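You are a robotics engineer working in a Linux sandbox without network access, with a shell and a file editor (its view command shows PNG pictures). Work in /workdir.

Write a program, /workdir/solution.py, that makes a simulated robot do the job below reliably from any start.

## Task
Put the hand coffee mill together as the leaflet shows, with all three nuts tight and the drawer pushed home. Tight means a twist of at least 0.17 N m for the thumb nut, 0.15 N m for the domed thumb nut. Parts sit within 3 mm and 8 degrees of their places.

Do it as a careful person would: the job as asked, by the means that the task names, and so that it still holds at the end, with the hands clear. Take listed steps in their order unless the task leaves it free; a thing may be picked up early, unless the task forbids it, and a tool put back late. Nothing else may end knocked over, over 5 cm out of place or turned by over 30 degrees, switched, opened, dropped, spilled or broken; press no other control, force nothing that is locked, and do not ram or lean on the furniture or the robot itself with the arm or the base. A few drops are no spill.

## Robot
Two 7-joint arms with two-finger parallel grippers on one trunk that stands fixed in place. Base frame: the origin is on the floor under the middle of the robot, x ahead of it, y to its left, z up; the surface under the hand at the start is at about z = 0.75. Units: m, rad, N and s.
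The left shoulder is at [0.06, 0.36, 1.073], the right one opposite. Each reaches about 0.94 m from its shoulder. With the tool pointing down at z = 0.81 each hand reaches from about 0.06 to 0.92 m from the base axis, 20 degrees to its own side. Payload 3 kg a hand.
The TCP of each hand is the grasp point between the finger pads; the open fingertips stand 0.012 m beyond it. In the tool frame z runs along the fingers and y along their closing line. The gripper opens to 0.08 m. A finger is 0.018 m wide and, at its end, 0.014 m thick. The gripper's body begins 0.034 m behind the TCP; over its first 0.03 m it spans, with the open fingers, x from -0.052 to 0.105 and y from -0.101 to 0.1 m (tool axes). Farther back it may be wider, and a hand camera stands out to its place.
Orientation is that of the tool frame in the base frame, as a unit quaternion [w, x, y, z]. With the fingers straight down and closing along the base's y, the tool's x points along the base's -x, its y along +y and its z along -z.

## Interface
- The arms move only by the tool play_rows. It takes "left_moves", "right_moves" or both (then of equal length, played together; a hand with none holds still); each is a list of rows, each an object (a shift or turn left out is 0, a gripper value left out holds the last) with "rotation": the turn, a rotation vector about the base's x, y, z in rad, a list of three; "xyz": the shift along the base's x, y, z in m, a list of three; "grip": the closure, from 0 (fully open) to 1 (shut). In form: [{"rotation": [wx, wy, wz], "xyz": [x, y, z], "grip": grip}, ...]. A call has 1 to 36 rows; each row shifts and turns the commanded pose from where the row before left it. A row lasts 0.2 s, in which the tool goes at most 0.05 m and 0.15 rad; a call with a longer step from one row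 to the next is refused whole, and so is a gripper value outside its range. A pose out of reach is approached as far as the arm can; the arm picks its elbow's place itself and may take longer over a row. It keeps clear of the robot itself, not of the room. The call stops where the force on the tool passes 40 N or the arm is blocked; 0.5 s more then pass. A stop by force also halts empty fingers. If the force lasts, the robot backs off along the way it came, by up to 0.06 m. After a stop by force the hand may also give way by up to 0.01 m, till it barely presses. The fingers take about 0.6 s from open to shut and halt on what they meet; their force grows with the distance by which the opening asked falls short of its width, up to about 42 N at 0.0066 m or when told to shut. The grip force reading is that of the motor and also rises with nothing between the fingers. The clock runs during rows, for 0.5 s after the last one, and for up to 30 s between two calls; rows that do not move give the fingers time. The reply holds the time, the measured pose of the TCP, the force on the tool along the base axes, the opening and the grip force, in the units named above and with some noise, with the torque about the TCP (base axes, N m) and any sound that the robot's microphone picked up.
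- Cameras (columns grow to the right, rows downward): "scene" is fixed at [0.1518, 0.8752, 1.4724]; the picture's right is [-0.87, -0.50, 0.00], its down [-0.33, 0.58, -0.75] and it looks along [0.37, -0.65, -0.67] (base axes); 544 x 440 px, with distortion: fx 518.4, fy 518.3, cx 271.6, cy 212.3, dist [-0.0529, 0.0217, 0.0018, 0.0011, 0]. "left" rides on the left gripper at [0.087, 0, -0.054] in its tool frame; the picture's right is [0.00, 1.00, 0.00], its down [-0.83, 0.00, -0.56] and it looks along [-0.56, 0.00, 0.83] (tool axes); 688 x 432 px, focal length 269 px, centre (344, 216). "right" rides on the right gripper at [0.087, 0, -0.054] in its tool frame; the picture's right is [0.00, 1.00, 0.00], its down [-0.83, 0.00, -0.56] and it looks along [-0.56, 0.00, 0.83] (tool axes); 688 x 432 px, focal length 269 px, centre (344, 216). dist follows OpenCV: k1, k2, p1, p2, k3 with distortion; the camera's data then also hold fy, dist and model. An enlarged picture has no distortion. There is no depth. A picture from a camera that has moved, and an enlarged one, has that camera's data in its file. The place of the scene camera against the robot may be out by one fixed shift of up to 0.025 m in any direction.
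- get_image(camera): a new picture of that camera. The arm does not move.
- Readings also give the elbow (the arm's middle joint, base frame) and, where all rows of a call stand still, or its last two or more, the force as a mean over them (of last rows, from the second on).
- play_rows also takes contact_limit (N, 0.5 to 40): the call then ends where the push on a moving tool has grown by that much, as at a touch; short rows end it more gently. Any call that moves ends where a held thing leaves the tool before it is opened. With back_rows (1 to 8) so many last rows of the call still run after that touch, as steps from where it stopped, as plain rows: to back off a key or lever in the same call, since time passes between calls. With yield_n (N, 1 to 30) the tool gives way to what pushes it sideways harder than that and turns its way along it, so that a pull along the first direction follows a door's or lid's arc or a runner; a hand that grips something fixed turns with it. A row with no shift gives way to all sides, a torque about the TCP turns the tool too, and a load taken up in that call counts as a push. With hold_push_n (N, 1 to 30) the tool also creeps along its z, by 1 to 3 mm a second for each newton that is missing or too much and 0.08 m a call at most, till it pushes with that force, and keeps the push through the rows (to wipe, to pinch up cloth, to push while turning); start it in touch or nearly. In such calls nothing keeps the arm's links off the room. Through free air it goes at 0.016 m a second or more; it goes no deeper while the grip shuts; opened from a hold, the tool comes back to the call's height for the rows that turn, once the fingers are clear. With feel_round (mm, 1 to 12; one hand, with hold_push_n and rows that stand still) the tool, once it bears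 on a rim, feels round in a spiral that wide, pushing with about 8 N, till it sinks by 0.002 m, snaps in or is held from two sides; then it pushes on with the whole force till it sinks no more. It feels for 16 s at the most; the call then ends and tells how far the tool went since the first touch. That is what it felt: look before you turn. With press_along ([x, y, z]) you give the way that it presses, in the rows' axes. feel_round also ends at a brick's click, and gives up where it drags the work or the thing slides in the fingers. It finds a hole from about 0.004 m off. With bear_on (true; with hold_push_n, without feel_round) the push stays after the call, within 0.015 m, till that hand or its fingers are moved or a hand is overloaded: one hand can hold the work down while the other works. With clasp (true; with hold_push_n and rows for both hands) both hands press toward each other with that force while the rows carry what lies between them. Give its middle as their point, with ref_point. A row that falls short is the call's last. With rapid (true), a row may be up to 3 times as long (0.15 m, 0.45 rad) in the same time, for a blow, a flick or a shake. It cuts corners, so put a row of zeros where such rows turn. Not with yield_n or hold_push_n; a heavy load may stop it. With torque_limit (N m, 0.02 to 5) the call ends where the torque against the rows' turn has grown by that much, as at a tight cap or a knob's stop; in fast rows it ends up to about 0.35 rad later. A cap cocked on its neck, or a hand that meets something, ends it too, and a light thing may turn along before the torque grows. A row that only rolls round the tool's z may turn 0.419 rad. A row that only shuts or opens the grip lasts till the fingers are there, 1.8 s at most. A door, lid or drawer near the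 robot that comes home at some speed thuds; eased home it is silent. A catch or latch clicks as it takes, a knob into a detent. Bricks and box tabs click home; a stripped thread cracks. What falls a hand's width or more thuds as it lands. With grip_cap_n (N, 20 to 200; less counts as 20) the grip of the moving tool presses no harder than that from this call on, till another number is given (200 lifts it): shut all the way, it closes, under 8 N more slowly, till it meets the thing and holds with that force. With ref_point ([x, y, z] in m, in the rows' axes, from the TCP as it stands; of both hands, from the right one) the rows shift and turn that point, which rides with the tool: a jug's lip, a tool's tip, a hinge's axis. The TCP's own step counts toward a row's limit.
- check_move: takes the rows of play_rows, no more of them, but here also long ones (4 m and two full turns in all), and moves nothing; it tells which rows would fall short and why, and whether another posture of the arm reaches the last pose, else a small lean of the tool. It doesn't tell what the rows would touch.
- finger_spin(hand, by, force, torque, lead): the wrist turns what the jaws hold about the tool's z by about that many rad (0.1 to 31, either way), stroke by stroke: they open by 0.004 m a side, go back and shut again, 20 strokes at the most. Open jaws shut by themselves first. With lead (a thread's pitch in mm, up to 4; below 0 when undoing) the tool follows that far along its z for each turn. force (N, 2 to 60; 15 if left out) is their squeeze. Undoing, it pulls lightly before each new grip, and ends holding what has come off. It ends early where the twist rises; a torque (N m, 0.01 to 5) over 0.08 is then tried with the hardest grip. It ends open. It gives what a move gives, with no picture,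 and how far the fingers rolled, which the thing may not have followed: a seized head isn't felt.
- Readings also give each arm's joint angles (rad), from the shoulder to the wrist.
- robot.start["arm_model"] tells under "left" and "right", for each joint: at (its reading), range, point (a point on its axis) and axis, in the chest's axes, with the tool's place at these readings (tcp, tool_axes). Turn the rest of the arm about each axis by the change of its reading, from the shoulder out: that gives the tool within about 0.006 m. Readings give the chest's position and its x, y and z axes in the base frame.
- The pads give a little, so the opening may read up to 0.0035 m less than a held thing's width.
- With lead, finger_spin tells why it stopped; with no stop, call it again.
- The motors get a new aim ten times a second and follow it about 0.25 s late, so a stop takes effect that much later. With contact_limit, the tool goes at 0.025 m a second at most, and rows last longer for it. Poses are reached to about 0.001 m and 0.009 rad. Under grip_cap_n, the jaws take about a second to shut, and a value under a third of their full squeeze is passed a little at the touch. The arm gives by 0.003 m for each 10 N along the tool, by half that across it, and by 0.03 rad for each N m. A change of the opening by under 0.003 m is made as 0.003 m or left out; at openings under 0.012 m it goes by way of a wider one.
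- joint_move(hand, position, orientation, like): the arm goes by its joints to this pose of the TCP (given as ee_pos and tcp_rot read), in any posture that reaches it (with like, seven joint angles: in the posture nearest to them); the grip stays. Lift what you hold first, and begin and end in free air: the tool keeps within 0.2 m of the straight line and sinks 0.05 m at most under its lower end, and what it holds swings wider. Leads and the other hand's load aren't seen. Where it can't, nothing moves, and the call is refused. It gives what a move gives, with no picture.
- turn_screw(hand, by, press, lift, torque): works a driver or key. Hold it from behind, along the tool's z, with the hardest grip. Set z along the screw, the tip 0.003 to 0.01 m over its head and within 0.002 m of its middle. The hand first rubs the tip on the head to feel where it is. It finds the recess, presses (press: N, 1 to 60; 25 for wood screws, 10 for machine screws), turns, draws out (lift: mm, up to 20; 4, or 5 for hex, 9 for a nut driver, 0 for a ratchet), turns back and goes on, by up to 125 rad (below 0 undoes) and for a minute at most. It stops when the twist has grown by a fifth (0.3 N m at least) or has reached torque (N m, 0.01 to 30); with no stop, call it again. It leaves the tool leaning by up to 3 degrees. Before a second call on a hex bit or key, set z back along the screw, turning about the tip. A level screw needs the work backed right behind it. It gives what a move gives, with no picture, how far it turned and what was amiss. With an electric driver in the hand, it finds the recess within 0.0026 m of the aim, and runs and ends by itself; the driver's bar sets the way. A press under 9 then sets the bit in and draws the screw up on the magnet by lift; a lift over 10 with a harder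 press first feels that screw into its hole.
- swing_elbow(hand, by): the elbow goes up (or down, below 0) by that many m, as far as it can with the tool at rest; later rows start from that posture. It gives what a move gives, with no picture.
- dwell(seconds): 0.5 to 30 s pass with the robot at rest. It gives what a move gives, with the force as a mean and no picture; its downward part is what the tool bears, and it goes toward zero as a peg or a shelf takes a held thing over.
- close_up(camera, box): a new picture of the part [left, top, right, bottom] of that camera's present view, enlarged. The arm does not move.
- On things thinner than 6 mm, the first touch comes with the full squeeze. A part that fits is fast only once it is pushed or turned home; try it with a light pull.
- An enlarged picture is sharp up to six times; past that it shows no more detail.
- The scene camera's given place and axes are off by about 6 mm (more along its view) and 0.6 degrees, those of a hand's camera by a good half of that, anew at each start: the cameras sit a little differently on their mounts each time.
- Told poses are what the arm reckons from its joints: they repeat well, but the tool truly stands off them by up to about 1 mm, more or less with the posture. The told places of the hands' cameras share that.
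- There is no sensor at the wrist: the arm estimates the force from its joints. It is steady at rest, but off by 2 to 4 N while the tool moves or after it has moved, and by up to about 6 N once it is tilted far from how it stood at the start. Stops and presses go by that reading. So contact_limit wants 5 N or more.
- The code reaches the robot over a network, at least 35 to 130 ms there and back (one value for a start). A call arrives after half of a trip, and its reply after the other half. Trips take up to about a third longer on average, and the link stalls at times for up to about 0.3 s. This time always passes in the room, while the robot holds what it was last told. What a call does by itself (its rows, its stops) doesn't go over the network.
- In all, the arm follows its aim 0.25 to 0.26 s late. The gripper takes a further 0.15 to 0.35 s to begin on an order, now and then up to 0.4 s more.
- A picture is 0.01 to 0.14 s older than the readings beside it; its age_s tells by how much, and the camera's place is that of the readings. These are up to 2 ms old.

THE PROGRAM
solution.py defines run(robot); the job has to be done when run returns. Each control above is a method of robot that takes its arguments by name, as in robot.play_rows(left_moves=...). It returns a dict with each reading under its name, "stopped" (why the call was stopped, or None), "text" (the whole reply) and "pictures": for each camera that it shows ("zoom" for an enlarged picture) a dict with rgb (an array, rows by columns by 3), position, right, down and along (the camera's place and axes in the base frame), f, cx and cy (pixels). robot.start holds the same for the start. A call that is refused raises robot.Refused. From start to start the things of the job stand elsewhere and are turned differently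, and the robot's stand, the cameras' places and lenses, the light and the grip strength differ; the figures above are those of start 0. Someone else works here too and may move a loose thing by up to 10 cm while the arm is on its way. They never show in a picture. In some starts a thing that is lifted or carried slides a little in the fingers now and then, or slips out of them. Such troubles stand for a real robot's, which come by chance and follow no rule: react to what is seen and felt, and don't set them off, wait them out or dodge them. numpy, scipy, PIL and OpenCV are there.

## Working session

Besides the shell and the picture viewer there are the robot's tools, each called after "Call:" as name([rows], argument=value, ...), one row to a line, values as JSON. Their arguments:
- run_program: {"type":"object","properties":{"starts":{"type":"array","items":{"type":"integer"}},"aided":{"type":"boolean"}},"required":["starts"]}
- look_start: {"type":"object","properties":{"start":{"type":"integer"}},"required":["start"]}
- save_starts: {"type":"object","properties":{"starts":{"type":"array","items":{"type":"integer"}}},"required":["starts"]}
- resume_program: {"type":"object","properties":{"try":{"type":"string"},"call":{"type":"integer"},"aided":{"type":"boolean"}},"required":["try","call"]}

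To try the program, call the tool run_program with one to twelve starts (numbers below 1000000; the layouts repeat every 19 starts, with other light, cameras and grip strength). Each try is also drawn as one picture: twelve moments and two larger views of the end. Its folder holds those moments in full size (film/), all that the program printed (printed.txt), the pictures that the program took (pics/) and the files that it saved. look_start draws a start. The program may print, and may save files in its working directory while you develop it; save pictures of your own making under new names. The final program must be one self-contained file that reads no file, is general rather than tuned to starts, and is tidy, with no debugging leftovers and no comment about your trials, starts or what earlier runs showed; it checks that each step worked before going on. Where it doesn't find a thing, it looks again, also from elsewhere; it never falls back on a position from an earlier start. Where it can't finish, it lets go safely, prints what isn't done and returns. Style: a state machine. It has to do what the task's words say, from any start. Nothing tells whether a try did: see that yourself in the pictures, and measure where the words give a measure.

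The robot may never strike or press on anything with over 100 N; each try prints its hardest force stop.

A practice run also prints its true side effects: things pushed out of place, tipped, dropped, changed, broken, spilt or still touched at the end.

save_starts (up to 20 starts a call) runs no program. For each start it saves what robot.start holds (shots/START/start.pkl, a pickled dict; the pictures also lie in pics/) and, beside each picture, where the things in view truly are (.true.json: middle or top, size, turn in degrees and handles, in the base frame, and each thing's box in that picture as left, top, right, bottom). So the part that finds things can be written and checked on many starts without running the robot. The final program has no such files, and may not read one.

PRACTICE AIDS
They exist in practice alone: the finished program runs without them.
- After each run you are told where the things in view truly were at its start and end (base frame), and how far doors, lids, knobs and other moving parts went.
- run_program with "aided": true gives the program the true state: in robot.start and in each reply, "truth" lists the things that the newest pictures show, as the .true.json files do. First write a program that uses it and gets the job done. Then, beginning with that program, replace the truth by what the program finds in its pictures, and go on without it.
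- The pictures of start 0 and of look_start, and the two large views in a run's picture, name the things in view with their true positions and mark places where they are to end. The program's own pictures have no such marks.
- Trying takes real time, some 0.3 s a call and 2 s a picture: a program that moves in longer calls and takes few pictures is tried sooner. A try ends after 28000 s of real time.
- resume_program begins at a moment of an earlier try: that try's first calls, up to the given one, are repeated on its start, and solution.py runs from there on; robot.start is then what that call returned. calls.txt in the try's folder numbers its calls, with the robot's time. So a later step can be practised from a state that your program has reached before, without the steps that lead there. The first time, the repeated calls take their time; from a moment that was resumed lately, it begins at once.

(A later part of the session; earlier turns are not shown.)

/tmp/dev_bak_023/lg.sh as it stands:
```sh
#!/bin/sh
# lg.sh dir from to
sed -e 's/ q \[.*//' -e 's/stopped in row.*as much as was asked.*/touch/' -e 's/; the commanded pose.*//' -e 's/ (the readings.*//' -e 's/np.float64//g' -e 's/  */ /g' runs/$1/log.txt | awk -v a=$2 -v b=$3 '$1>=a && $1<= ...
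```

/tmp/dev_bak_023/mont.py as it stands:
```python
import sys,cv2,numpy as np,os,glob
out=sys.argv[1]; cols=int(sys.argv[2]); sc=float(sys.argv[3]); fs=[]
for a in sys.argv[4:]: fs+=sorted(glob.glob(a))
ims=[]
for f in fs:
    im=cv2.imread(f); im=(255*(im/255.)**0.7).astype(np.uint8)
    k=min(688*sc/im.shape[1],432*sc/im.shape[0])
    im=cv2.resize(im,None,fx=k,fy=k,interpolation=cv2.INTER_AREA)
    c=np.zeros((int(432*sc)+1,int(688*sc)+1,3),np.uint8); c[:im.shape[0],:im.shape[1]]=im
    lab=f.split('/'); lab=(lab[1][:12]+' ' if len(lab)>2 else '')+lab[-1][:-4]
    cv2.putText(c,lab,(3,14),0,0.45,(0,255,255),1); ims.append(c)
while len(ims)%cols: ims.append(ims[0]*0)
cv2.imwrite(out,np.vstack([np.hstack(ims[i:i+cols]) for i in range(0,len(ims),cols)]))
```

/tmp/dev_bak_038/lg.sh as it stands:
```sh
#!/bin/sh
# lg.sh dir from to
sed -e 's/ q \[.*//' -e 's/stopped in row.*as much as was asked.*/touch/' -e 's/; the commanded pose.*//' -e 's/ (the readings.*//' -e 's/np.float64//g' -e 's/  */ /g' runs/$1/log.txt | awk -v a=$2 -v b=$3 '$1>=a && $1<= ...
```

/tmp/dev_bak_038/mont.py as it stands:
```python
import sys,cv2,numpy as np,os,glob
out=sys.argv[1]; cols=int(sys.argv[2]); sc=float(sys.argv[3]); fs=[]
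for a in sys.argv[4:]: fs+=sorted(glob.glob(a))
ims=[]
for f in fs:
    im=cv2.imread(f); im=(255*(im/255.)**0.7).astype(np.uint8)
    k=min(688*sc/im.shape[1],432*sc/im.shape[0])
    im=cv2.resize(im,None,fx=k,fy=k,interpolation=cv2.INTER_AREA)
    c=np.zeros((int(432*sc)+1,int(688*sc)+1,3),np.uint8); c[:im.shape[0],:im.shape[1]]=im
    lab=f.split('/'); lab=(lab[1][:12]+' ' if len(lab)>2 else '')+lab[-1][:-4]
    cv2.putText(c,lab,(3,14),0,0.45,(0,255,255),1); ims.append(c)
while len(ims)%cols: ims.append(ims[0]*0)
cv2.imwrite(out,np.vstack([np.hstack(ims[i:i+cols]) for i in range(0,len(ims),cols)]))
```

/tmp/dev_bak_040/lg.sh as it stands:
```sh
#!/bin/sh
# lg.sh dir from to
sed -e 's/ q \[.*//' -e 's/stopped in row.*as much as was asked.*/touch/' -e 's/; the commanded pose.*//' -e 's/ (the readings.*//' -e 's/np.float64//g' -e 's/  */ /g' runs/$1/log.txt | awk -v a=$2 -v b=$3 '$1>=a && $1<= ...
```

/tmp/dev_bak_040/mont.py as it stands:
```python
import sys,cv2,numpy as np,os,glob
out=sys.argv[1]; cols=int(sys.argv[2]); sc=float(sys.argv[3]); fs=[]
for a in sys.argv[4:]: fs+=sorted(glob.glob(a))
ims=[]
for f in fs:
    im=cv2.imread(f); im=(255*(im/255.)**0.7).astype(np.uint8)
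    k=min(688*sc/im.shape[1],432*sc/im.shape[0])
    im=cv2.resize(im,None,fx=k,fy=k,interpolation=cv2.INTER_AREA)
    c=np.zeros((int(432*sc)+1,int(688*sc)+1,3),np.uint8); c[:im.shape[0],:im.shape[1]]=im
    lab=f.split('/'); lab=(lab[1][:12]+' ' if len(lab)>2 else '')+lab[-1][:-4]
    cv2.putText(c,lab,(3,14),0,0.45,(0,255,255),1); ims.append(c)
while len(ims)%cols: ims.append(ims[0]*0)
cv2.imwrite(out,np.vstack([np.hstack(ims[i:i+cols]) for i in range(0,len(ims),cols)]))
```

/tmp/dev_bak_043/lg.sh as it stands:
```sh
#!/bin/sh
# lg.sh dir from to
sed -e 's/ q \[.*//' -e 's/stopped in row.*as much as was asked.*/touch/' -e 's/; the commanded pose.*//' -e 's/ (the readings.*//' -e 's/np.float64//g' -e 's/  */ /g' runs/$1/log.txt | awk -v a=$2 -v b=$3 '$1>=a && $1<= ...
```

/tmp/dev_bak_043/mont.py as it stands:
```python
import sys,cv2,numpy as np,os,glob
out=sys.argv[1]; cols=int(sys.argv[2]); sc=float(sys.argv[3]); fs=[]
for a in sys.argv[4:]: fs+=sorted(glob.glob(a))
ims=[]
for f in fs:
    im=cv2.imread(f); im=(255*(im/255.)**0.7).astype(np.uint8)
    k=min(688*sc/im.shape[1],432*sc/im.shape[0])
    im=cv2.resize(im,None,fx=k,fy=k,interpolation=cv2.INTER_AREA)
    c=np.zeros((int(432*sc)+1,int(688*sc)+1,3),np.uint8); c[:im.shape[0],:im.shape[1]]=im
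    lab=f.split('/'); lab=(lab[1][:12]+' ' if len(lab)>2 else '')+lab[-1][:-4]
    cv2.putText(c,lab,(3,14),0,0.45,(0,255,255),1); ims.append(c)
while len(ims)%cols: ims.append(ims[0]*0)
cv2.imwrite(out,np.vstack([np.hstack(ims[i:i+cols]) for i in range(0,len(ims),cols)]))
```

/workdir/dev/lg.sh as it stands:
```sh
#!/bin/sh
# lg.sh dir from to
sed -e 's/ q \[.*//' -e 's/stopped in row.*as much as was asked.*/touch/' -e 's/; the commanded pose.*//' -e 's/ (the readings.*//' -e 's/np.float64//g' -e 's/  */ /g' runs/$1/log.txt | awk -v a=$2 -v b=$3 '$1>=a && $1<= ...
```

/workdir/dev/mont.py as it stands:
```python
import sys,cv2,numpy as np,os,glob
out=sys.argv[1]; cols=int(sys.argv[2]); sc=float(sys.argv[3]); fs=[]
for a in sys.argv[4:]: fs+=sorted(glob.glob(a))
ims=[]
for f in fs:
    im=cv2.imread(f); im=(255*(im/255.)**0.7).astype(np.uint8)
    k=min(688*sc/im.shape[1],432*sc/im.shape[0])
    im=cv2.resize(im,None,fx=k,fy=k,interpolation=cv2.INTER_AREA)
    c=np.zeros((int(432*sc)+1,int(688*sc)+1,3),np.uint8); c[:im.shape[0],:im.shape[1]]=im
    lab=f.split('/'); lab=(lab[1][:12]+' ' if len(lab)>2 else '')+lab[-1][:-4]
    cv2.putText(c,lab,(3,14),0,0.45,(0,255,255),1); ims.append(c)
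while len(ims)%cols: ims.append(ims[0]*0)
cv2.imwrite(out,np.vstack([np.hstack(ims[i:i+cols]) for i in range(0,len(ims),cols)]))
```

Call:
run_program(starts=[104,105,106,107,108,109,110,111,112,113])

```text
start 104: the program ran to its end; ended at 1039 s after 570 calls; force stops 0; side effects: none; picture: runs/043_start104/film.png
truly, at the start (base frame, m): mill case middle [0.723, 0.198, 0.802], turned 180.0 degrees; burr spindle middle [0.481, 0.362, 0.808], turned -2.0 degrees; ring burr middle [0.582, 0.101, 0.765], turned -14.0 degrees; hopper middle [0.736, 0.598, 0.777], turned -10.0 degrees; thrust collar middle [0.685, 0.444, 0.754], turned 11.0 degrees; crank middle [0.741, -0.005, 0.769], turned 42.0 degrees; grounds drawer middle [0.456, -0.057, 0.771], turned -168.0 degrees; thumb nut middle [0.531, 0.238, 0.759], turned 32.0 degrees; thumb nut middle [0.6, -0.035, 0.759], turned -155.0 degrees; domed thumb nut middle [0.72, 0.08, 0.76], turned 45.0 degrees; vanilla syrup middle [0.628, -0.165, 0.816], turned -84.0 degrees; mint syrup middle [0.558, -0.24, 0.816], turned -87.0 degrees; cherry syrup middle [0.718, -0.245, 0.816], turned -98.0 degrees; syrup stand middle [0.613, -0.43, 0.767], turned -90.0 degrees
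truly, at the end (base frame, m): mill case middle [0.689, 0.191, 0.802], turned -147.0 degrees; burr spindle middle [0.689, 0.191, 0.862], turned -154.0 degrees; ring burr middle [0.688, 0.191, 0.832], turned 34.0 degrees; hopper middle [0.689, 0.191, 0.864], turned -103.0 degrees; thrust collar middle [0.689, 0.191, 0.895], turned -94.0 degrees; crank middle [0.652, 0.167, 0.918], turned -147.0 degrees; grounds drawer middle [0.679, 0.208, 0.783], turned -147.0 degrees; thumb nut middle [0.671, 0.111, 0.85], turned -83.0 degrees; thumb nut middle [0.706, 0.271, 0.85], turned 163.0 degrees; domed thumb nut middle [0.688, 0.191, 0.919], turned 110.0 degrees
case: the part slipped out of the fingers
The mill is put together.

start 105: the program ran to its end; ended at 1071 s after 612 calls; force stops 0; side effects: none; picture: runs/043_start105/film.png
truly, at the start (base frame, m): mill case middle [0.477, 0.32, 0.802], turned 66.0 degrees; burr spindle middle [0.635, 0.338, 0.808], turned 35.0 degrees; ring burr middle [0.578, 0.495, 0.765], turned 65.0 degrees; hopper middle [0.567, 0.638, 0.777], turned 164.0 degrees; thrust collar middle [0.697, 0.328, 0.754], turned 158.0 degrees; crank middle [0.634, 0.175, 0.769], turned -64.0 degrees; grounds drawer middle [0.532, 0.03, 0.771], turned -81.0 degrees; thumb nut middle [0.406, 0.469, 0.759], turned 98.0 degrees; thumb nut middle [0.418, 0.158, 0.759], turned -83.0 degrees; domed thumb nut middle [0.696, 0.057, 0.76], turned 70.0 degrees; vanilla syrup middle [0.578, -0.115, 0.816], turned -84.0 degrees; mint syrup middle [0.508, -0.19, 0.816], turned -87.0 degrees; cherry syrup middle [0.668, -0.195, 0.816], turned -98.0 degrees
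truly, at the end (base frame, m): mill case middle [0.475, 0.322, 0.802], turned 21.0 degrees; burr spindle middle [0.476, 0.323, 0.863], turned 105.0 degrees; ring burr middle [0.475, 0.322, 0.832], turned 22.0 degrees; hopper middle [0.476, 0.323, 0.864], turned -114.0 degrees; thrust collar middle [0.476, 0.323, 0.895], turned -147.0 degrees; crank middle [0.518, 0.339, 0.917], turned 22.0 degrees; grounds drawer middle [0.481, 0.304, 0.783], turned 21.0 degrees; thumb nut middle [0.442, 0.247, 0.85], turned -155.0 degrees; thumb nut middle [0.508, 0.397, 0.85], turned 39.0 degrees; domed thumb nut middle [0.477, 0.323, 0.919], turned 170.0 degrees; syrup stand middle [0.563, -0.38, 0.767], turned -90.0 degrees
hopper: the part slipped out of the fingers
The mill is put together.

start 106: the program ran to its end; ended at 1036 s after 597 calls; force stops 0; side effects: none; picture: runs/043_start106/film.png
truly, at the start (base frame, m): mill case middle [0.501, 0.2, 0.802], turned -36.0 degrees; burr spindle middle [0.661, 0.185, 0.808], turned -13.0 degrees; ring burr middle [0.548, 0.358, 0.765], turned 151.0 degrees; hopper middle [0.648, 0.518, 0.777], turned 3.0 degrees; thrust collar middle [0.444, 0.381, 0.754], turned -127.0 degrees; crank middle [0.788, 0.001, 0.769], turned -2.0 degrees; grounds drawer middle [0.584, -0.015, 0.771], turned -28.0 degrees; thumb nut middle [0.711, 0.08, 0.759], turned -140.0 degrees; thumb nut middle [0.722, 0.281, 0.759], turned -88.0 degrees; domed thumb nut middle [0.65, 0.269, 0.76], turned 163.0 degrees; vanilla syrup middle [0.628, -0.165, 0.816], turned -84.0 degrees; mint syrup middle [0.558, -0.24, 0.816], turned -87.0 degrees; cherry syrup middle [0.718, -0.245, 0.816], turned -98.0 degrees
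truly, at the end (base frame, m): mill case middle [0.499, 0.202, 0.802], turned -37.0 degrees; burr spindle middle [0.5, 0.201, 0.863], turned -135.0 degrees; ring burr middle [0.5, 0.202, 0.832], turned 143.0 degrees; hopper middle [0.5, 0.201, 0.864], turned 8.0 degrees; thrust collar middle [0.501, 0.201, 0.895], turned -151.0 degrees; crank middle [0.536, 0.174, 0.917], turned -37.0 degrees; grounds drawer middle [0.487, 0.187, 0.783], turned -37.0 degrees; thumb nut middle [0.418, 0.19, 0.85], turned -167.0 degrees; thumb nut middle [0.58, 0.214, 0.85], turned -117.0 degrees; domed thumb nut middle [0.501, 0.2, 0.919], turned -88.0 degrees
domed nut: the domed nut does not go home
The mill is put together.

start 107: the program ran to its end; ended at 1244 s after 778 calls; force stops 0; side effects: none; picture: runs/043_start107/film.png
truly, at the start (base frame, m): mill case middle [0.674, 0.265, 0.802], turned -91.0 degrees; burr spindle middle [0.66, 0.425, 0.808], turned -68.0 degrees; ring burr middle [0.517, 0.307, 0.765], turned 50.0 degrees; hopper middle [0.47, 0.475, 0.777], turned -114.0 degrees; thrust collar middle [0.595, 0.621, 0.754], turned 26.0 degrees; crank middle [0.562, 0.144, 0.769], turned -174.0 degrees; grounds drawer middle [0.575, -0.047, 0.771], turned -110.0 degrees; thumb nut middle [0.618, 0.053, 0.759], turned -152.0 degrees; thumb nut middle [0.378, 0.188, 0.759], turned -50.0 degrees; domed thumb nut middle [0.693, 0.153, 0.76], turned 162.0 degrees; vanilla syrup middle [0.628, -0.165, 0.816], turned -84.0 degrees; mint syrup middle [0.558, -0.24, 0.816], turned -87.0 degrees; cherry syrup middle [0.718, -0.245, 0.816], turned -98.0 degrees; mill leaflet middle [0.908, 0.239, 0.883], turned -90.0 degrees
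truly, at the end (base frame, m): mill case middle [0.643, 0.305, 0.802], turned -14.0 degrees; burr spindle middle [0.643, 0.305, 0.862], turned 69.0 degrees; ring burr middle [0.642, 0.304, 0.832], turned -13.0 degrees; hopper middle [0.643, 0.305, 0.864], turned -149.0 degrees; thrust collar middle [0.643, 0.304, 0.895], turned 16.0 degrees; crank middle [0.686, 0.294, 0.918], turned -14.0 degrees; grounds drawer middle [0.639, 0.285, 0.783], turned -14.0 degrees; thumb nut middle [0.573, 0.262, 0.85], turned -172.0 degrees; thumb nut middle [0.713, 0.347, 0.85], turned -59.0 degrees; domed thumb nut middle [0.644, 0.305, 0.919], turned -173.0 degrees
case: the case is not to be seen
case: the case is not to be seen
case: the case is not to be seen
drawer: the drawer will not go in
The mill is put together.

start 108: the program ran to its end; ended at 1091 s after 619 calls; force stops 0; side effects: none; picture: runs/043_start108/film.png
truly, at the start (base frame, m): mill case middle [0.662, 0.209, 0.802], turned -88.0 degrees; burr spindle middle [0.677, 0.533, 0.808], turned 12.0 degrees; ring burr middle [0.489, 0.223, 0.765], turned 159.0 degrees; hopper middle [0.594, 0.471, 0.777], turned 91.0 degrees; thrust collar middle [0.538, 0.296, 0.754], turned 52.0 degrees; crank middle [0.731, 0.031, 0.769], turned 79.0 degrees; grounds drawer middle [0.518, 0.02, 0.771], turned -78.0 degrees; thumb nut middle [0.544, 0.112, 0.759], turned 34.0 degrees; thumb nut middle [0.541, 0.349, 0.759], turned -90.0 degrees; domed thumb nut middle [0.822, -0.082, 0.76], turned 71.0 degrees; vanilla syrup middle [0.628, -0.165, 0.816], turned -84.0 degrees; mint syrup middle [0.558, -0.24, 0.816], turned -87.0 degrees
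truly, at the end (base frame, m): mill case middle [0.672, 0.209, 0.802], turned -59.0 degrees; burr spindle middle [0.673, 0.208, 0.863], turned -64.0 degrees; ring burr middle [0.672, 0.208, 0.832], turned -58.0 degrees; hopper middle [0.672, 0.208, 0.864], turned 166.0 degrees; thrust collar middle [0.673, 0.208, 0.895], turned -5.0 degrees; crank middle [0.696, 0.17, 0.917], turned -58.0 degrees; grounds drawer middle [0.655, 0.2, 0.783], turned -59.0 degrees; thumb nut middle [0.752, 0.19, 0.85], turned -18.0 degrees; thumb nut middle [0.592, 0.229, 0.85], turned -104.0 degrees; domed thumb nut middle [0.673, 0.207, 0.919], turned -27.0 degrees
hopper: the part slipped out of the fingers
The mill is put together.

start 109: the program ran to its end; ended at 1197 s after 660 calls; force stops 0; side effects: none; picture: runs/043_start109/film.png
truly, at the start (base frame, m): mill case middle [0.663, 0.36, 0.802], turned -90.0 degrees; burr spindle middle [0.51, 0.443, 0.808], turned -137.0 degrees; ring burr middle [0.593, 0.218, 0.765], turned 131.0 degrees; hopper middle [0.62, 0.716, 0.777], turned 170.0 degrees; thrust collar middle [0.762, 0.514, 0.754], turned 95.0 degrees; crank middle [0.709, 0.212, 0.769], turned 165.0 degrees; grounds drawer middle [0.519, 0.042, 0.771], turned -180.0 degrees; thumb nut middle [0.496, 0.174, 0.759], turned 66.0 degrees; thumb nut middle [0.53, 0.371, 0.759], turned 117.0 degrees; domed thumb nut middle [0.424, 0.216, 0.76], turned 179.0 degrees; mint syrup middle [0.558, -0.14, 0.816], turned -87.0 degrees
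truly, at the end (base frame, m): mill case middle [0.664, 0.361, 0.802], turned -33.0 degrees; burr spindle middle [0.665, 0.361, 0.863], turned 141.0 degrees; ring burr middle [0.665, 0.361, 0.832], turned 146.0 degrees; hopper middle [0.665, 0.36, 0.864], turned -168.0 degrees; thrust collar middle [0.666, 0.36, 0.895], turned 63.0 degrees; crank middle [0.703, 0.337, 0.917], turned -32.0 degrees; grounds drawer middle [0.654, 0.344, 0.783], turned -33.0 degrees; thumb nut middle [0.744, 0.378, 0.85], turned 56.0 degrees; thumb nut middle [0.584, 0.344, 0.85], turned 112.0 degrees; domed thumb nut middle [0.666, 0.36, 0.919], turned -10.0 degrees
The mill is put together.

start 110: the program ran to its end; ended at 1154 s after 640 calls; force stops 1, the hardest at 40 N; side effects: none; picture: runs/043_start110/film.png
truly, at the start (base frame, m): mill case middle [0.5, 0.075, 0.802], turned 10.0 degrees; burr spindle middle [0.612, 0.435, 0.808], turned -81.0 degrees; ring burr middle [0.539, 0.229, 0.765], turned 129.0 degrees; hopper middle [0.62, 0.652, 0.777], turned 57.0 degrees; thrust collar middle [0.706, 0.502, 0.754], turned -3.0 degrees; crank middle [0.73, 0.273, 0.769], turned -178.0 degrees; grounds drawer middle [0.779, 0.018, 0.771], turned -156.0 degrees; thumb nut middle [0.543, 0.474, 0.759], turned -63.0 degrees; thumb nut middle [0.714, 0.325, 0.759], turned -61.0 degrees; domed thumb nut middle [0.547, 0.372, 0.76], turned -132.0 degrees; mint syrup middle [0.608, -0.19, 0.816], turned -87.0 degrees; vanilla syrup middle [0.678, -0.115, 0.816], turned -84.0 degrees
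truly, at the end (base frame, m): mill case middle [0.506, 0.073, 0.802], turned -32.0 degrees; burr spindle middle [0.506, 0.073, 0.862], turned 142.0 degrees; ring burr middle [0.506, 0.072, 0.832], turned 147.0 degrees; hopper middle [0.506, 0.072, 0.864], turned 13.0 degrees; thrust collar middle [0.506, 0.072, 0.895], turned -35.0 degrees; crank middle [0.544, 0.049, 0.918], turned -32.0 degrees; grounds drawer middle [0.495, 0.057, 0.783], turned -32.0 degrees; thumb nut middle [0.426, 0.055, 0.85], turned -90.0 degrees; thumb nut middle [0.586, 0.091, 0.85], turned -87.0 degrees; domed thumb nut middle [0.507, 0.072, 0.919], turned -46.0 degrees
The mill is put together.

start 111: the program ran to its end; ended at 1666 s after 865 calls; force stops 0; side effects: none; picture: runs/043_start111/film.png
truly, at the start (base frame, m): mill case middle [0.653, 0.303, 0.802], turned 76.0 degrees; burr spindle middle [0.355, 0.459, 0.808], turned -89.0 degrees; ring burr middle [0.497, 0.45, 0.765], turned 160.0 degrees; hopper middle [0.698, 0.569, 0.777], turned 93.0 degrees; thrust collar middle [0.567, 0.68, 0.754], turned -122.0 degrees; crank middle [0.475, 0.343, 0.769], turned 109.0 degrees; grounds drawer middle [0.453, 0.094, 0.771], turned 115.0 degrees; thumb nut middle [0.466, 0.243, 0.759], turned 15.0 degrees; thumb nut middle [0.364, 0.33, 0.759], turned -167.0 degrees; domed thumb nut middle [0.573, 0.139, 0.76], turned 171.0 degrees; vanilla syrup middle [0.578, -0.115, 0.816], turned -84.0 degrees; mint syrup middle [0.508, -0.19, 0.816], turned -87.0 degrees
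truly, at the end (base frame, m): mill case middle [0.594, 0.324, 0.802], turned -41.0 degrees; burr spindle middle [0.595, 0.323, 0.862], turned 133.0 degrees; ring burr middle [0.595, 0.324, 0.832], turned 139.0 degrees; hopper middle [0.595, 0.323, 0.864], turned 4.0 degrees; thrust collar middle [0.595, 0.323, 0.895], turned -160.0 degrees; crank middle [0.629, 0.294, 0.918], turned -40.0 degrees; grounds drawer middle [0.582, 0.309, 0.783], turned -41.0 degrees; thumb nut middle [0.676, 0.329, 0.85], turned 3.0 degrees; thumb nut middle [0.512, 0.319, 0.85], turned 71.0 degrees; domed thumb nut middle [0.596, 0.323, 0.919], turned 3.0 degrees; syrup stand middle [0.563, -0.38, 0.767], turned -90.0 degrees
case: the part slipped out of the fingers
case: the part slipped out of the fingers
first thumb nut: the part slipped out of the fingers
drawer: the part slipped out of the fingers
drawer: the part slipped out of the fingers
The mill is put together.

start 112: the program ran to its end; ended at 1482 s after 816 calls; force stops 0; side effects: none; picture: runs/043_start112/film.png
truly, at the start (base frame, m): mill case middle [0.66, 0.402, 0.802], turned -85.0 degrees; burr spindle middle [0.681, 0.264, 0.808], turned -80.0 degrees; ring burr middle [0.409, 0.385, 0.765], turned -57.0 degrees; hopper middle [0.689, 0.669, 0.777], turned 157.0 degrees; thrust collar middle [0.542, 0.475, 0.754], turned 123.0 degrees; crank middle [0.723, 0.067, 0.769], turned -159.0 degrees; grounds drawer middle [0.554, 0.137, 0.771], turned -19.0 degrees; thumb nut middle [0.47, 0.31, 0.759], turned -105.0 degrees; thumb nut middle [0.318, 0.248, 0.759], turned -133.0 degrees; domed thumb nut middle [0.734, 0.141, 0.76], turned -67.0 degrees; vanilla syrup middle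 [0.578, -0.065, 0.816], turned -84.0 degrees; cherry syrup middle [0.668, -0.145, 0.816], turned -98.0 degrees; mint syrup middle [0.508, -0.14, 0.816], turned -87.0 degrees
truly, at the end (base frame, m): mill case middle [0.671, 0.388, 0.802], turned -38.0 degrees; burr spindle middle [0.672, 0.388, 0.862], turned 136.0 degrees; ring burr middle [0.672, 0.388, 0.832], turned 143.0 degrees; hopper middle [0.672, 0.389, 0.864], turned -173.0 degrees; thrust collar middle [0.673, 0.388, 0.895], turned 84.0 degrees; crank middle [0.707, 0.362, 0.918], turned -37.0 degrees; grounds drawer middle [0.621, 0.325, 0.782], turned -39.0 degrees; thumb nut middle [0.59, 0.377, 0.85], turned -158.0 degrees; thumb nut middle [0.752, 0.399, 0.85], turned -112.0 degrees; domed thumb nut middle [0.673, 0.388, 0.919], turned 9.0 degrees; dip pump middle [0.683, -0.505, 0.832], turned -90.0 degrees
case: the part slipped out of the fingers
case: the part slipped out of the fingers
first thumb nut: the first thumb nut does not go home
second thumb nut: the second thumb nut does not go home
drawer: the drawer does not go home
The mill is put together.

start 113: the program ran to its end; ended at 1106 s after 615 calls; force stops 0; side effects: none; picture: runs/043_start113/film.png
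truly, at the start (base frame, m): mill case middle [0.696, 0.194, 0.802], turned 180.0 degrees; burr spindle middle [0.483, 0.374, 0.808], turned 124.0 degrees; ring burr middle [0.56, 0.357, 0.765], turned 0.0 degrees; hopper middle [0.725, 0.531, 0.777], turned -68.0 degrees; thrust collar middle [0.572, 0.179, 0.754], turned -160.0 degrees; crank middle [0.82, -0.044, 0.769], turned -61.0 degrees; grounds drawer middle [0.615, -0.019, 0.771], turned -48.0 degrees; thumb nut middle [0.448, 0.266, 0.759], turned 10.0 degrees; thumb nut middle [0.44, 0.162, 0.759], turned 161.0 degrees; domed thumb nut middle [0.714, 0.393, 0.76], turned 23.0 degrees; vanilla syrup middle [0.678, -0.165, 0.816], turned -84.0 degrees; mint syrup middle [0.608, -0.24, 0.816], turned -87.0 degrees; cherry syrup middle [0.768, -0.245, 0.816], turned -98.0 degrees
truly, at the end (base frame, m): mill case middle [0.695, 0.186, 0.802], turned -166.0 degrees; burr spindle middle [0.695, 0.186, 0.862], turned 97.0 degrees; ring burr middle [0.695, 0.186, 0.832], turned 14.0 degrees; hopper middle [0.695, 0.186, 0.864], turned -121.0 degrees; thrust collar middle [0.695, 0.186, 0.895], turned 33.0 degrees; crank middle [0.652, 0.175, 0.918], turned -166.0 degrees; grounds drawer middle [0.691, 0.205, 0.783], turned -166.0 degrees; thumb nut middle [0.653, 0.116, 0.85], turned -56.0 degrees; thumb nut middle [0.737, 0.257, 0.85], turned 123.0 degrees; domed thumb nut middle [0.695, 0.186, 0.919], turned -144.0 degrees
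The mill is put together.
```

```bash
cd /workdir; sh dev/lg.sh 043_start112 1330 1500 200
```

```text
1335.7 c692 fit d168 sight_crank crank met 0.70 d [ 0.5 -0.4 0. ] [ 0.2 -0.4 0.3] rel [0.6 0.2 150.0] y-108.9 t0.4
1335.7 c693 fit d169 sight_case case met 0.90 d [ 0.2 -0.2 0.1] [-0. -0. 0.] [627.3 379.0 750.3] y-57.2 t0.0
1335.7 c694 fit d170 match domed met 0.79 d [ 0.5 0.1 -0.2] [-0.1 0.1 -0. ] rel [0.2 0.5 160.0] y57.2 t0.2
1343.0 c699 fit d171 sight_crank crank met 0.79 d [ 0.1 0.5 -1.4] [-0.2 0.2 0.3] rel [0.2 0.5 148.6] y-168.6 t0.0
1343.0 c700 fit d172 sight_case case met 0.89 d [-0.1 -0.1 -0. ] [-0. 0. -0.2] [627.1 378.9 750.2] y-57.4 t0.0
1343.0 c701 fit d173 match domed met 0.78 d [ 0.4 0.2 -0.2] [-0.2 0.2 0. ] rel [0.0 0.5 159.8] y57.4 t0.3
1350.3 c706 fit d174 sight_crank crank met 0.62 d [0.3 0. 1. ] [-0.4 -0. 1.6] rel [0.3 0.8 149.7] y133.0 t0.4
1350.3 c707 fit d175 sight_case case met 0.92 d [0.2 0. 0.1] [-0. 0. -0.1] [627.3 378.9 750.3] y-57.5 t0.0
1350.3 c708 fit d176 match domed met 0.71 d [ 0.8 0.4 -0.2] [-0.5 0.3 0. ] rel [0.1 0.9 159.6] y57.5 t0.6
1357.6 c713 fit d177 sight_crank crank met 0.78 d [ 0.8 -0.1 0.1] [-0.2 0.8 0.3] rel [0.8 1.4 149.8] y73.3 t0.9
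1357.6 c714 fit d178 sight_case case met 0.90 d [ 0.1 -0.1 0. ] [-0. -0. -0.] [627.4 378.8 750.3] y-57.5 t0.0
1357.6 c715 fit d179 match domed met 0.69 d [1.5 0.1 0.2] [-0.4 0.7 0. ] rel [0.7 1.4 159.8] y57.5 t0.8
1365.2 c720 fit d180 sight_crank crank met 0.73 d [-0.6 -0.1 0. ] [0.4 0.4 1.2] rel [0.6 0.8 149.8] y14.4 t1.1
1365.2 c721 fit d181 sight_case case met 0.90 d [-0.2 -0.2 -0.1] [-0. -0. 0.] [627.1 378.6 750.3] y-57.4 t0.0
1365.2 c722 fit d182 match domed met 0.75 d [ 0.9 -0.2 0.3] [ 0.1 0.5 -0. ] rel [0.7 0.7 160.1] y57.4 t0.5
1371.5 c727 fit d183 sight_crank crank met 0.85 d [-0.1 -0.2 0.1] [0.4 0.2 0. ] rel [0.7 0.6 149.9] y0.0 t1.2
1374.2 c728 PLAN domed nut
1374.2 c728 move right drawer at [538.4 93.9 749.1] y-18.9 t0.2 h1.2>0.6 lean -0.30>-0.30 fit cpu 0.2
1374.2 c728 GRASP drawer
1381.9 c731 call swing_elbow 1.6s None 
1387.1 c736 call swing_elbow 1.3s None 
1388.2 c739 calib right [ 0.96 2.76 -2.55] [-0.0019 -0.0004 -0.0015] met 0.70 [627.6 379.8 749.9] y-57.4 t0.0
1391.4 c742 fit d184 sight_case case met 0.79 d [-0.2 -0.1 0.1] [ 0. -0. 0.1] [627.4 379.8 750.0] y-57.3 t0.0
1394.6 c744 fit d185 match drawer met 0.73 d [1. 1.8 1. ] [0. 0.1 0. ] [539.4 95.7 750.1] y-18.8 t0.2
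1397.1 c746 feel short 0.0 F [0.1, -1.2, -0.6] side [-0.6 -0. 0. ]
1400.6 c750 grip 4.7 20.1
1401.6 c752 fit d186 match drawer met 0.65 d [0.4 0.1 0.8] [-0.2 -0.1 0.2] [539.9 95.9 770.7] y-18.6 t0.2
1401.6 c752 CARRY drawer
1403.9 c753 SEAT drawer
1403.9 c754 fit d187 match drawer met 0.63 d [-0.4 0.1 0.1] [0.1 0.1 0. ] [454.4 268.6 770.3] y-57.5 t0.3
1412.2 c764 track [ 1.05 1.23 -0.23 0.91 0.13 0.75 0.34] real [ 1.15 0.96 -0.24 1.43 0.13 0.52 0.36]
1412.2 c764 feel short 70.5 F [-0.1, -3.6, -2.1] side [-59.3 -38.1 -0.2]
1426.3 c765 call play_rows 14.1s stopped in row 2 (right hand): it sank and bears again, or is held from two sides
1426.3 c765 wriggle short 5.2 F [-1.1, -3.1, -0.2] side [-4.5 -2.7 1.6]
1428.0 c767 grip 13.5 0.1
1430.3 c769 CHECK drawer
1430.3 c770 fit d188 sight_case case met 0.74 d [4. 1.6 1. ] [-0.1 0. -0.3] [631.4 381.4 751.0] y-57.7 t0.1
1430.3 c771 fit d189 match drawer met 0.29 d [ 0.5 -0.9 -0.7] [-0.3 0.6 0.6] rel [1.1 -116.6 12.1] y2.9 t0.7
1430.3 c771 fit d190 match drawer met 0.33 d [ 0.1 -1.4 -4.4] [ 1.1 -2. 0.6] rel [1.2 -117.2 8.4] y3.0 t2.3
1430.3 c771 fit d191 match drawer met 0.66 d [-3.9 -3.7 -6.1] [ 1. -1.9 -0.2] rel [0.9 -118.2 4.5] y2.1 t9.0
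1430.3 c771 PLAN drawer
1430.3 c771 PUSH drawer
1432.5 c773 fit d192 sight_case case met 0.84 d [ 1.7 3.8 -0.8] [ 0. -0. 0.3] [633.1 385.2 750.3] y-57.4 t0.0
1432.5 c774 fit d193 match drawer met 0.27 d [-0.5 -1.3 -0.3] [ 0.3 0.4 -1.5] rel [0.9 -119.3 12.5] y0.6 t0.5
1432.5 c774 fit d194 match drawer met 0.45 d [-5.4 -6.9 -3.6] [ 0. -1.1 -0.8] rel [2.9 -126.5 9.2] y1.4 t1.1
1436.5 c776 track [ 1.13 1.22 -0.26 1.02 0.05 0.51 0.48] real [ 1.21 1.05 -0.28 1.37 0.04 0.36 0.51]
1436.5 c776 feel short 51.1 F [-2.5, -4.4, -0.8] side [-41.8 -29.1 -4.5]
1439.3 c779 fit d195 sight_case case met 0.72 d [5.7 0.9 0.6] [-0. 0.1 3.4] [638.8 386.1 750.8] y-53.9 t0.1
1439.3 c780 fit d196 match drawer met 0.23 d [ 0.8 -0.6 -0.9] [ 0.4 0.7 -0.8] rel [0.7 -113.9 12.0] y-0.8 t0.8
1439.3 c780 fit d197 match drawer met 0.48 d [-4.6 -5.7 -4.4] [ 0.7 -0.9 -0.4] rel [1.6 -121.4 8.5] y-0.4 t1.1
1442.9 c782 track [ 1.08 1.23 -0.2 1. 0.03 0.51 0.4 ] real [ 1.16 1.03 -0.23 1.41 0.02 0.31 0.43]
1442.9 c782 feel short 58.9 F [-0.3, -2.3, 0.1] side [-47.1 -35.1 -5.5]
1445.5 c785 fit d198 sight_case case met 0.75 d [ 5.7 -0.4 0.9] [0. 0.2 3.3] [644.5 385.7 751.8] y-50.7 t0.2
1445.5 c786 fit d199 match drawer met 0.21 d [-0.3 -1.1 1. ] [ 0.5 -0.7 0.1] rel [-2.9 -120.9 13.8] y0.1 t0.8
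1445.5 c786 fit d200 match drawer met 0.73 d [ 5. -0.8 -9. ] [ 5.7 -6.8 -1.5] rel [0.1 -116.6 3.8] y-1.5 t8.8
1449.4 c788 track [ 1.03 1.24 -0.15 0.97 0.01 0.51 0.31] real [ 1.1 1.03 -0.17 1.41 0. 0.28 0.35]
1449.4 c788 feel short 62.6 F [0.5, -2.9, -0.2] side [-48.8 -37.4 -12. ]
1452.2 c791 fit d201 sight_case case met 0.62 d [ 2.4 -0.2 0.6] [0. 0.1 2.9] [647.0 385.5 752.1] y-47.7 t0.1
1452.2 c792 fit d202 match drawer met 0.16 d [-1.2 -1.6 0.8] [-0.2 0.1 0. ] rel [-6.5 -122.4 13.6] y0.0 t0.2
1452.2 c792 fit d203 match drawer met 0.49 d [ 5.6 -6.9 -7.7] [ 3.2 -3.3 -1.3] rel [2.0 -120.9 5.1] y-1.3 t4.6
1452.2 c792 SETBACK the drawer does not go home
1452.2 c792 RECOVER drawer
1452.2 c792 PLAN drawer
1452.2 c792 PUSH drawer
1453.7 c794 fit d204 sight_case case met 0.75 d [ 5.5 0.4 -0.3] [ 0. 0.1 -0.1] [652.4 385.8 751.2] y-47.8 t0.1
1453.7 c795 fit d205 match drawer met 0.60 d [-3.1 1.2 -0.1] [ 1.2 -1.2 0.1] rel [-0.9 -122.4 5.0] y-1.2 t6.2
1457.5 c797 track [ 0.99 1.23 -0.11 0.98 -0. 0.49 0.24] real [ 1.04 1.03 -0.12 1.4 -0.01 0.28 0.27]
1457.5 c797 feel short 59.3 F [-0.1, -2.4, 0.7] side [-44.4 -37.6 -12.1]
1460.3 c800 fit d206 sight_case case met 0.71 d [4.3 0.2 0.2] [-0. 0.1 3.3] [656.7 386.1 751.4] y-44.6 t0.1
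1460.3 c801 fit d207 match drawer met 0.26 d [ 0.7 0.9 -1.7] [-0.5 0.5 -1.1] rel [-0.0 -121.4 11.0] y-1.1 t0.7
1460.3 c801 fit d208 match drawer met 0.63 d [ 0.7 1.1 -8. ] [ 4.6 -4.5 -1.3] rel [-0.1 -121.2 4.8] y-1.3 t6.4
1464.1 c803 track [ 0.94 1.25 -0.05 0.95 -0.02 0.5 0.16] real [ 0.97 1.04 -0.06 1.38 -0.03 0.29 0.18]
1464.1 c803 feel short 60.6 F [0.0, -4.0, -0.1] side [-42.5 -41.5 -12.6]
1466.9 c806 fit d209 sight_case case met 0.55 d [ 2.5 -0.3 1.3] [-0. 0. 3.7] [659.3 385.7 752.7] y-40.9 t0.1
1466.9 c807 fit d210 match drawer met 0.33 d [-2.3 -3.4 0. ] [ 1.3 -0.1 -1.1] rel [-2.7 -125.8 12.8] y-1.1 t1.3
1466.9 c807 fit d211 match drawer met 0.60 d [ 5.6 -0.4 -9. ] [ 4.7 -4. -1.8] rel [1.3 -118.3 3.7] y-1.8 t6.2
1470.7 c809 track [ 0.9 1.26 0. 0.91 -0.04 0.52 0.07] real [ 0.91 1.04 -0. 1.37 -0.05 0.29 0.09]
1470.7 c809 feel short 60.3 F [0.1, -3.5, -0.4] side [-39.8 -43.5 -13.2]
1473.5 c812 fit d212 sight_case case met 0.51 d [5.3 1.3 0.7] [-0. -0. 2.1] [664.6 387.0 752.2] y-38.8 t0.0
1473.5 c813 fit d213 match drawer met 0.16 d [-1.2 0.2 0.7] [0.4 0. 0. ] rel [-7.5 -118.8 13.5] y0.0 t0.4
1473.5 c813 fit d214 match drawer met 0.33 d [ 0.6 -10.1 -0.7] [ 2.9 -0.2 1.7] rel [0.3 -125.7 12.1] y1.7 t2.9
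1473.5 c814 fit d215 match drawer met 0.54 d [ 4.5 -2.6 -0.4] [-1.2 0.3 -1.1] rel [5.2 -63.4 12.4] y-1.1 t1.2
1473.5 c814 PLAN drawer
1473.5 c814 LEAVE drawer
1481.9 c816 call swing_elbow 1.3s None 
1481.9 c816 END cpu 186
```

```bash
cd /workdir && d=runs/043_start112; python3 dev/mont.py /tmp/m.png 3 0.66 $d/d187_drawer0.jpg $d/d188_case0.jpg $d/d191_drawer0.jpg $d/d192_case0.jpg $d/d194_drawer0.jpg $d/d200_drawer0.jpg $d/d212_case0.jpg $d/d214_drawer0.jpg $d/d215_drawer0.jpg; grep " c76[45] " $d/log.txt | cut -c1-400
```

```text
1412.2 c764    call play_rows 1.2s stopped in row 3 (right hand): the force on the tool changed by as much as was asked; the commanded pose now lies on the row's line, as far along as the tool got  q [1.15, 0.96, -0.24, 1.43, 0.13, 0.52, 0.36]
1412.2 c764    track [ 1.05  1.23 -0.23  0.91  0.13  0.75  0.34] real [ 1.15  0.96 -0.24  1.43  0.13  0.52  0.36]
1412.2 c764    feel short 70.5 F [-0.1, -3.6, -2.1] side [-59.3 -38.1  -0.2]
1426.3 c765    call play_rows 14.1s stopped in row 2 (right hand): it sank and bears again, or is held from two sides; the commanded pose is now the measured one  q [1.04, 1.2, -0.2, 0.96, 0.12, 0.75, 0.3]
1426.3 c765    wriggle short 5.2 F [-1.1, -3.1, -0.2] side [-4.5 -2.7  1.6]
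```

View /tmp/m.png

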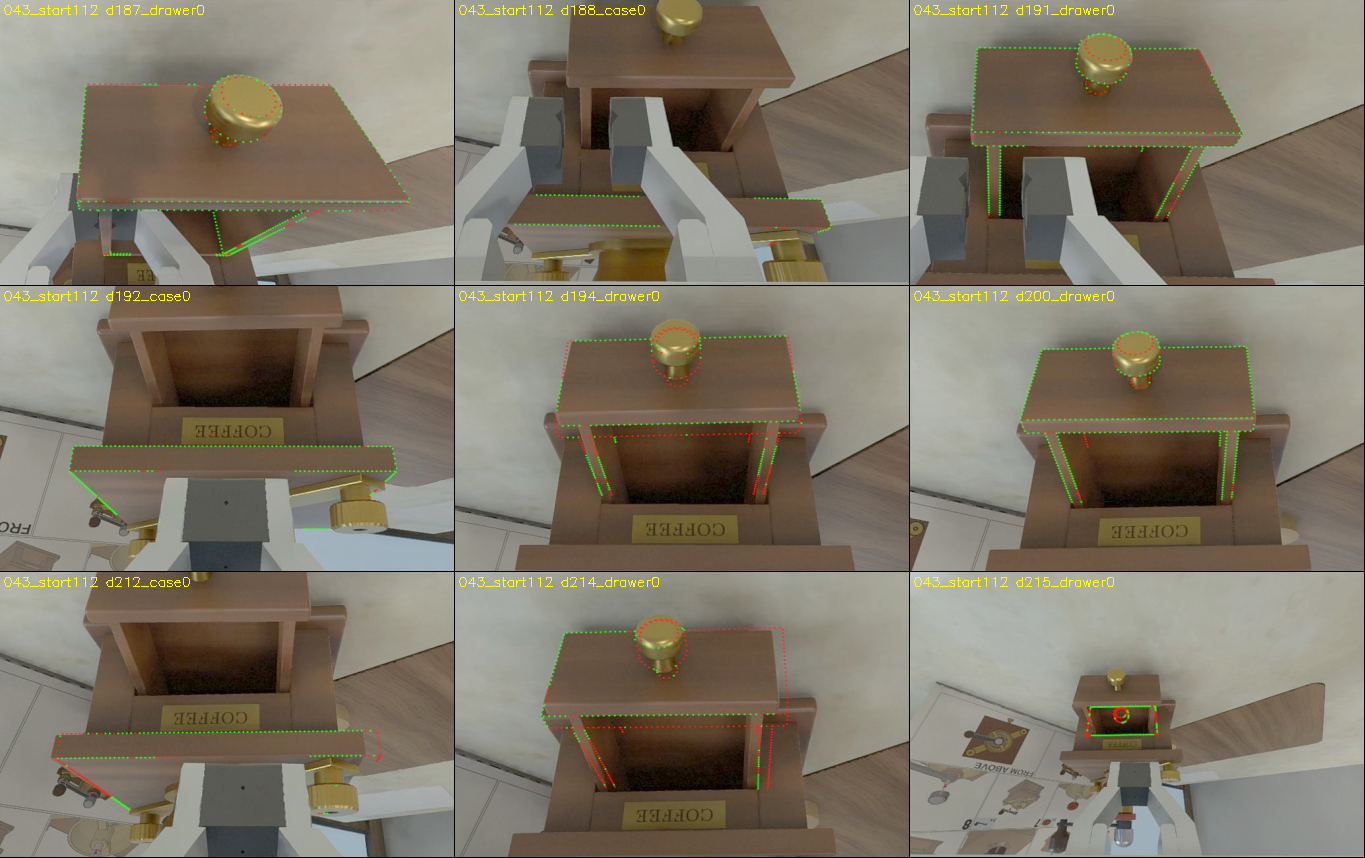

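```bash
cd /workdir && for d in runs/03[4-9]_start* runs/043_start*; do awk -v d=$(basename $d) '/SEAT drawer/{s=1;o=""} s&&/feel short|wriggle short/&&!p{o=o" "$3" "$5} /CHECK drawer/{c=1} c&&!p&&/match drawer/{f=$0} /PUSH drawer/{if(!p){sub(/.*met /,"",f); sub(/ d \[.*rel/,"",f); o=o" | "f" |"}; p=1} p&&/feel short/{o=o" "$5} END{if(s)print d,o}' $d/log.txt; done | cut -c1-170; sh dev/lg.sh 043_start107 1130 1250 200 | grep -A40 "GRASP drawer" | head -60
```

```text
037_start89  feel 0.7 | 0.65 [-0.6 -108.1 11.9] y0.4 t0.5 | 0.3
037_start93  feel 70.4 wriggle -9.4 | 0.63 [-1.7 -113.4 12.1] y-0.9 t0.1 | 0.3
038_start100  feel -0.7 | 0.65 [-1.3 -107.5 12.2] y-0.5 t0.6 | 1.0 2.5
038_start102  feel 0.1 | 0.64 [-1.5 -116.8 12.3] y-0.3 t0.3 | 1.6
038_start103  feel 0.8 | 0.71 [0.6 -116.9 11.5] y0.4 t0.5 | 0.6
038_start94  feel 69.6 wriggle -9.7 | 0.67 [0.9 -107.7 12.0] y1.3 t0.3 | 0.8
038_start95  feel -0.2 | 0.75 [0.2 -116.8 11.5] y0.2 t0.9 | 0.3
038_start96  feel -0.6 | 0.63 [0.0 -106.2 11.8] y-0.4 t0.4 | 0.9 3.0
038_start97  feel -0.1 | 0.71 [0.5 -113.9 11.6] y-0.4 t0.6 | 0.6
038_start98  feel 0.6 | 0.62 [-0.7 -110.6 12.4] y-0.1 t0.4 | 0.4 2.0 1.7 1.1 2.6 2.0 0.9 2.7 4.9 0.9 3.1 1.3 0.9 2.8 2.9 0.9 2.7 1.0 0.9 2.6 1.2 0.7 2.6 2.6
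039_start101  feel -0.1 | 0.71 [-0.8 -108.2 12.1] y0.0 t0.5 | 0.7
043_start104  feel 0.7 | 0.70 [-1.3 -108.6 12.1] y-0.4 t0.3 | -0.2
043_start105  feel -0.3 | 0.60 [-0.8 -109.4 12.7] y-1.2 t1.0 | 1.7
043_start106  feel -0.3 | 0.68 [-1.4 -117.3 12.5] y-0.5 t0.1 | 1.3
043_start107  feel 0.5 | 0.63 [0.8 -117.9 12.6] y0.9 t0.7 | 0.9
043_start108  feel 71.3 wriggle -8.2 | 0.67 [-3.3 -108.5 11.5] y-1.5 t0.9 | 1.8
043_start109  feel 0.1 | 0.55 [0.6 -106.9 12.1] y0.5 t0.1 | 1.1
043_start110  feel 0.8 | 0.63 [-1.1 -108.5 12.3] y-0.3 t0.6 | 0.7
043_start111  feel -0.1 | 0.62 [0.2 -107.6 12.0] y-0.4 t0.2 | 0.5
043_start112  feel 70.5 wriggle 5.2 | 0.66 [0.9 -118.2 4.5] y2.1 t9.0 | 51.1 58.9 62.6 59.3 60.6 60.3
043_start113  feel -0.1 | 0.68 [-0.8 -107.7 12.0] y-0.3 t0.5 | 1.7 3.6
1162.5 c725 GRASP drawer
1169.6 c727 call swing_elbow 1.4s None 
1180.1 c731 call swing_elbow 1.4s None 
1185.1 c736 calib right [-2.62 1.89 1.39] [ 0.0026 -0.0016 0.0004] met 0.48 [645.4 302.2 750.0] y-13.6 t0.0
1188.1 c739 fit d166 sight_case case met 0.56 d [ 1.1 4. -0.1] [ 0. 0.1 -0.1] [646.5 306.2 749.9] y-13.7 t0.1
1192.8 c741 call swing_elbow 1.0s None 
1192.8 c742 fit d167 match drawer met 0.41 d [-1.8 0.7 0. ] [-0.1 0. 1.3] rel [36.2 -167.9 0.4] y91.4 t0.1
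1192.8 c742 fit d168 match drawer met 0.64 d [-1.3 3.7 -0.1] [ 0.2 0. -0.1] rel [35.9 -164.9 0.2] y90.0 t0.2
1195.5 c744 feel short 0.0 F [1.7, -0.6, 2.3] side [0.2 0.3 0. ]
1199.1 c748 grip 4.6 33.4
1200.1 c750 fit d169 match drawer met 0.62 d [1.1 2.2 0.9] [-0.4 -0.4 0.3] rel [36.6 -162.6 20.9] y90.2 t0.4
1200.1 c750 CARRY drawer
1204.4 c751 SEAT drawer
1204.4 c752 fit d170 match drawer met 0.60 d [-0. -0.3 0.2] [ 0. 0. -0.3] [597.9 108.8 771.0] y-13.9 t0.2
1215.1 c762 feel short 0.5 F [1.8, -3.0, 5.9] side [ 0.5 -0.6 0.2]
1216.5 c763 grip 13.6 0.0
1218.7 c765 CHECK drawer
1218.7 c766 fit d171 sight_case case met 0.63 d [0.2 0.3 1.1] [ 0.1 -0.1 -0.4] [646.7 306.5 750.9] y-14.1 t0.1
1218.7 c767 fit d172 match drawer met 0.63 d [ 0.9 0.5 -0.2] [0.4 0.6 0.8] rel [0.8 -117.9 12.6] y0.9 t0.7
1218.7 c767 PLAN drawer
1218.7 c767 PUSH drawer
1230.1 c770 fit d173 sight_case case met 0.50 d [-1.8 -2.3 -0.2] [ 0.1 -0. 0.4] [644.9 304.2 750.8] y-13.6 t0.1
1230.1 c771 fit d174 match drawer met 0.75 d [-1.5 1.5 -1.5] [ 0.3 -0.1 -0.8] rel [-1.8 -116.7 11.3] y0.1 t0.3
1235.4 c773 feel short 0.9 F [-1.3, -4.6, 2.6] side [-0.4 -0.8 -0.9]
1238.6 c776 fit d175 sight_case case met 0.67 d [-2.9 0.5 -0.6] [ 0. 0. -0.] [642.1 304.7 750.2] y-13.6 t0.0
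1238.6 c777 fit d176 match drawer met 0.65 d [ 0.8 -0.9 1.6] [-0.9 -0. 0.1] rel [1.0 -64.9 14.4] y0.1 t0.9
1238.6 c777 PLAN drawer
1238.6 c777 LEAVE drawer
1243.6 c778 END cpu 199
```

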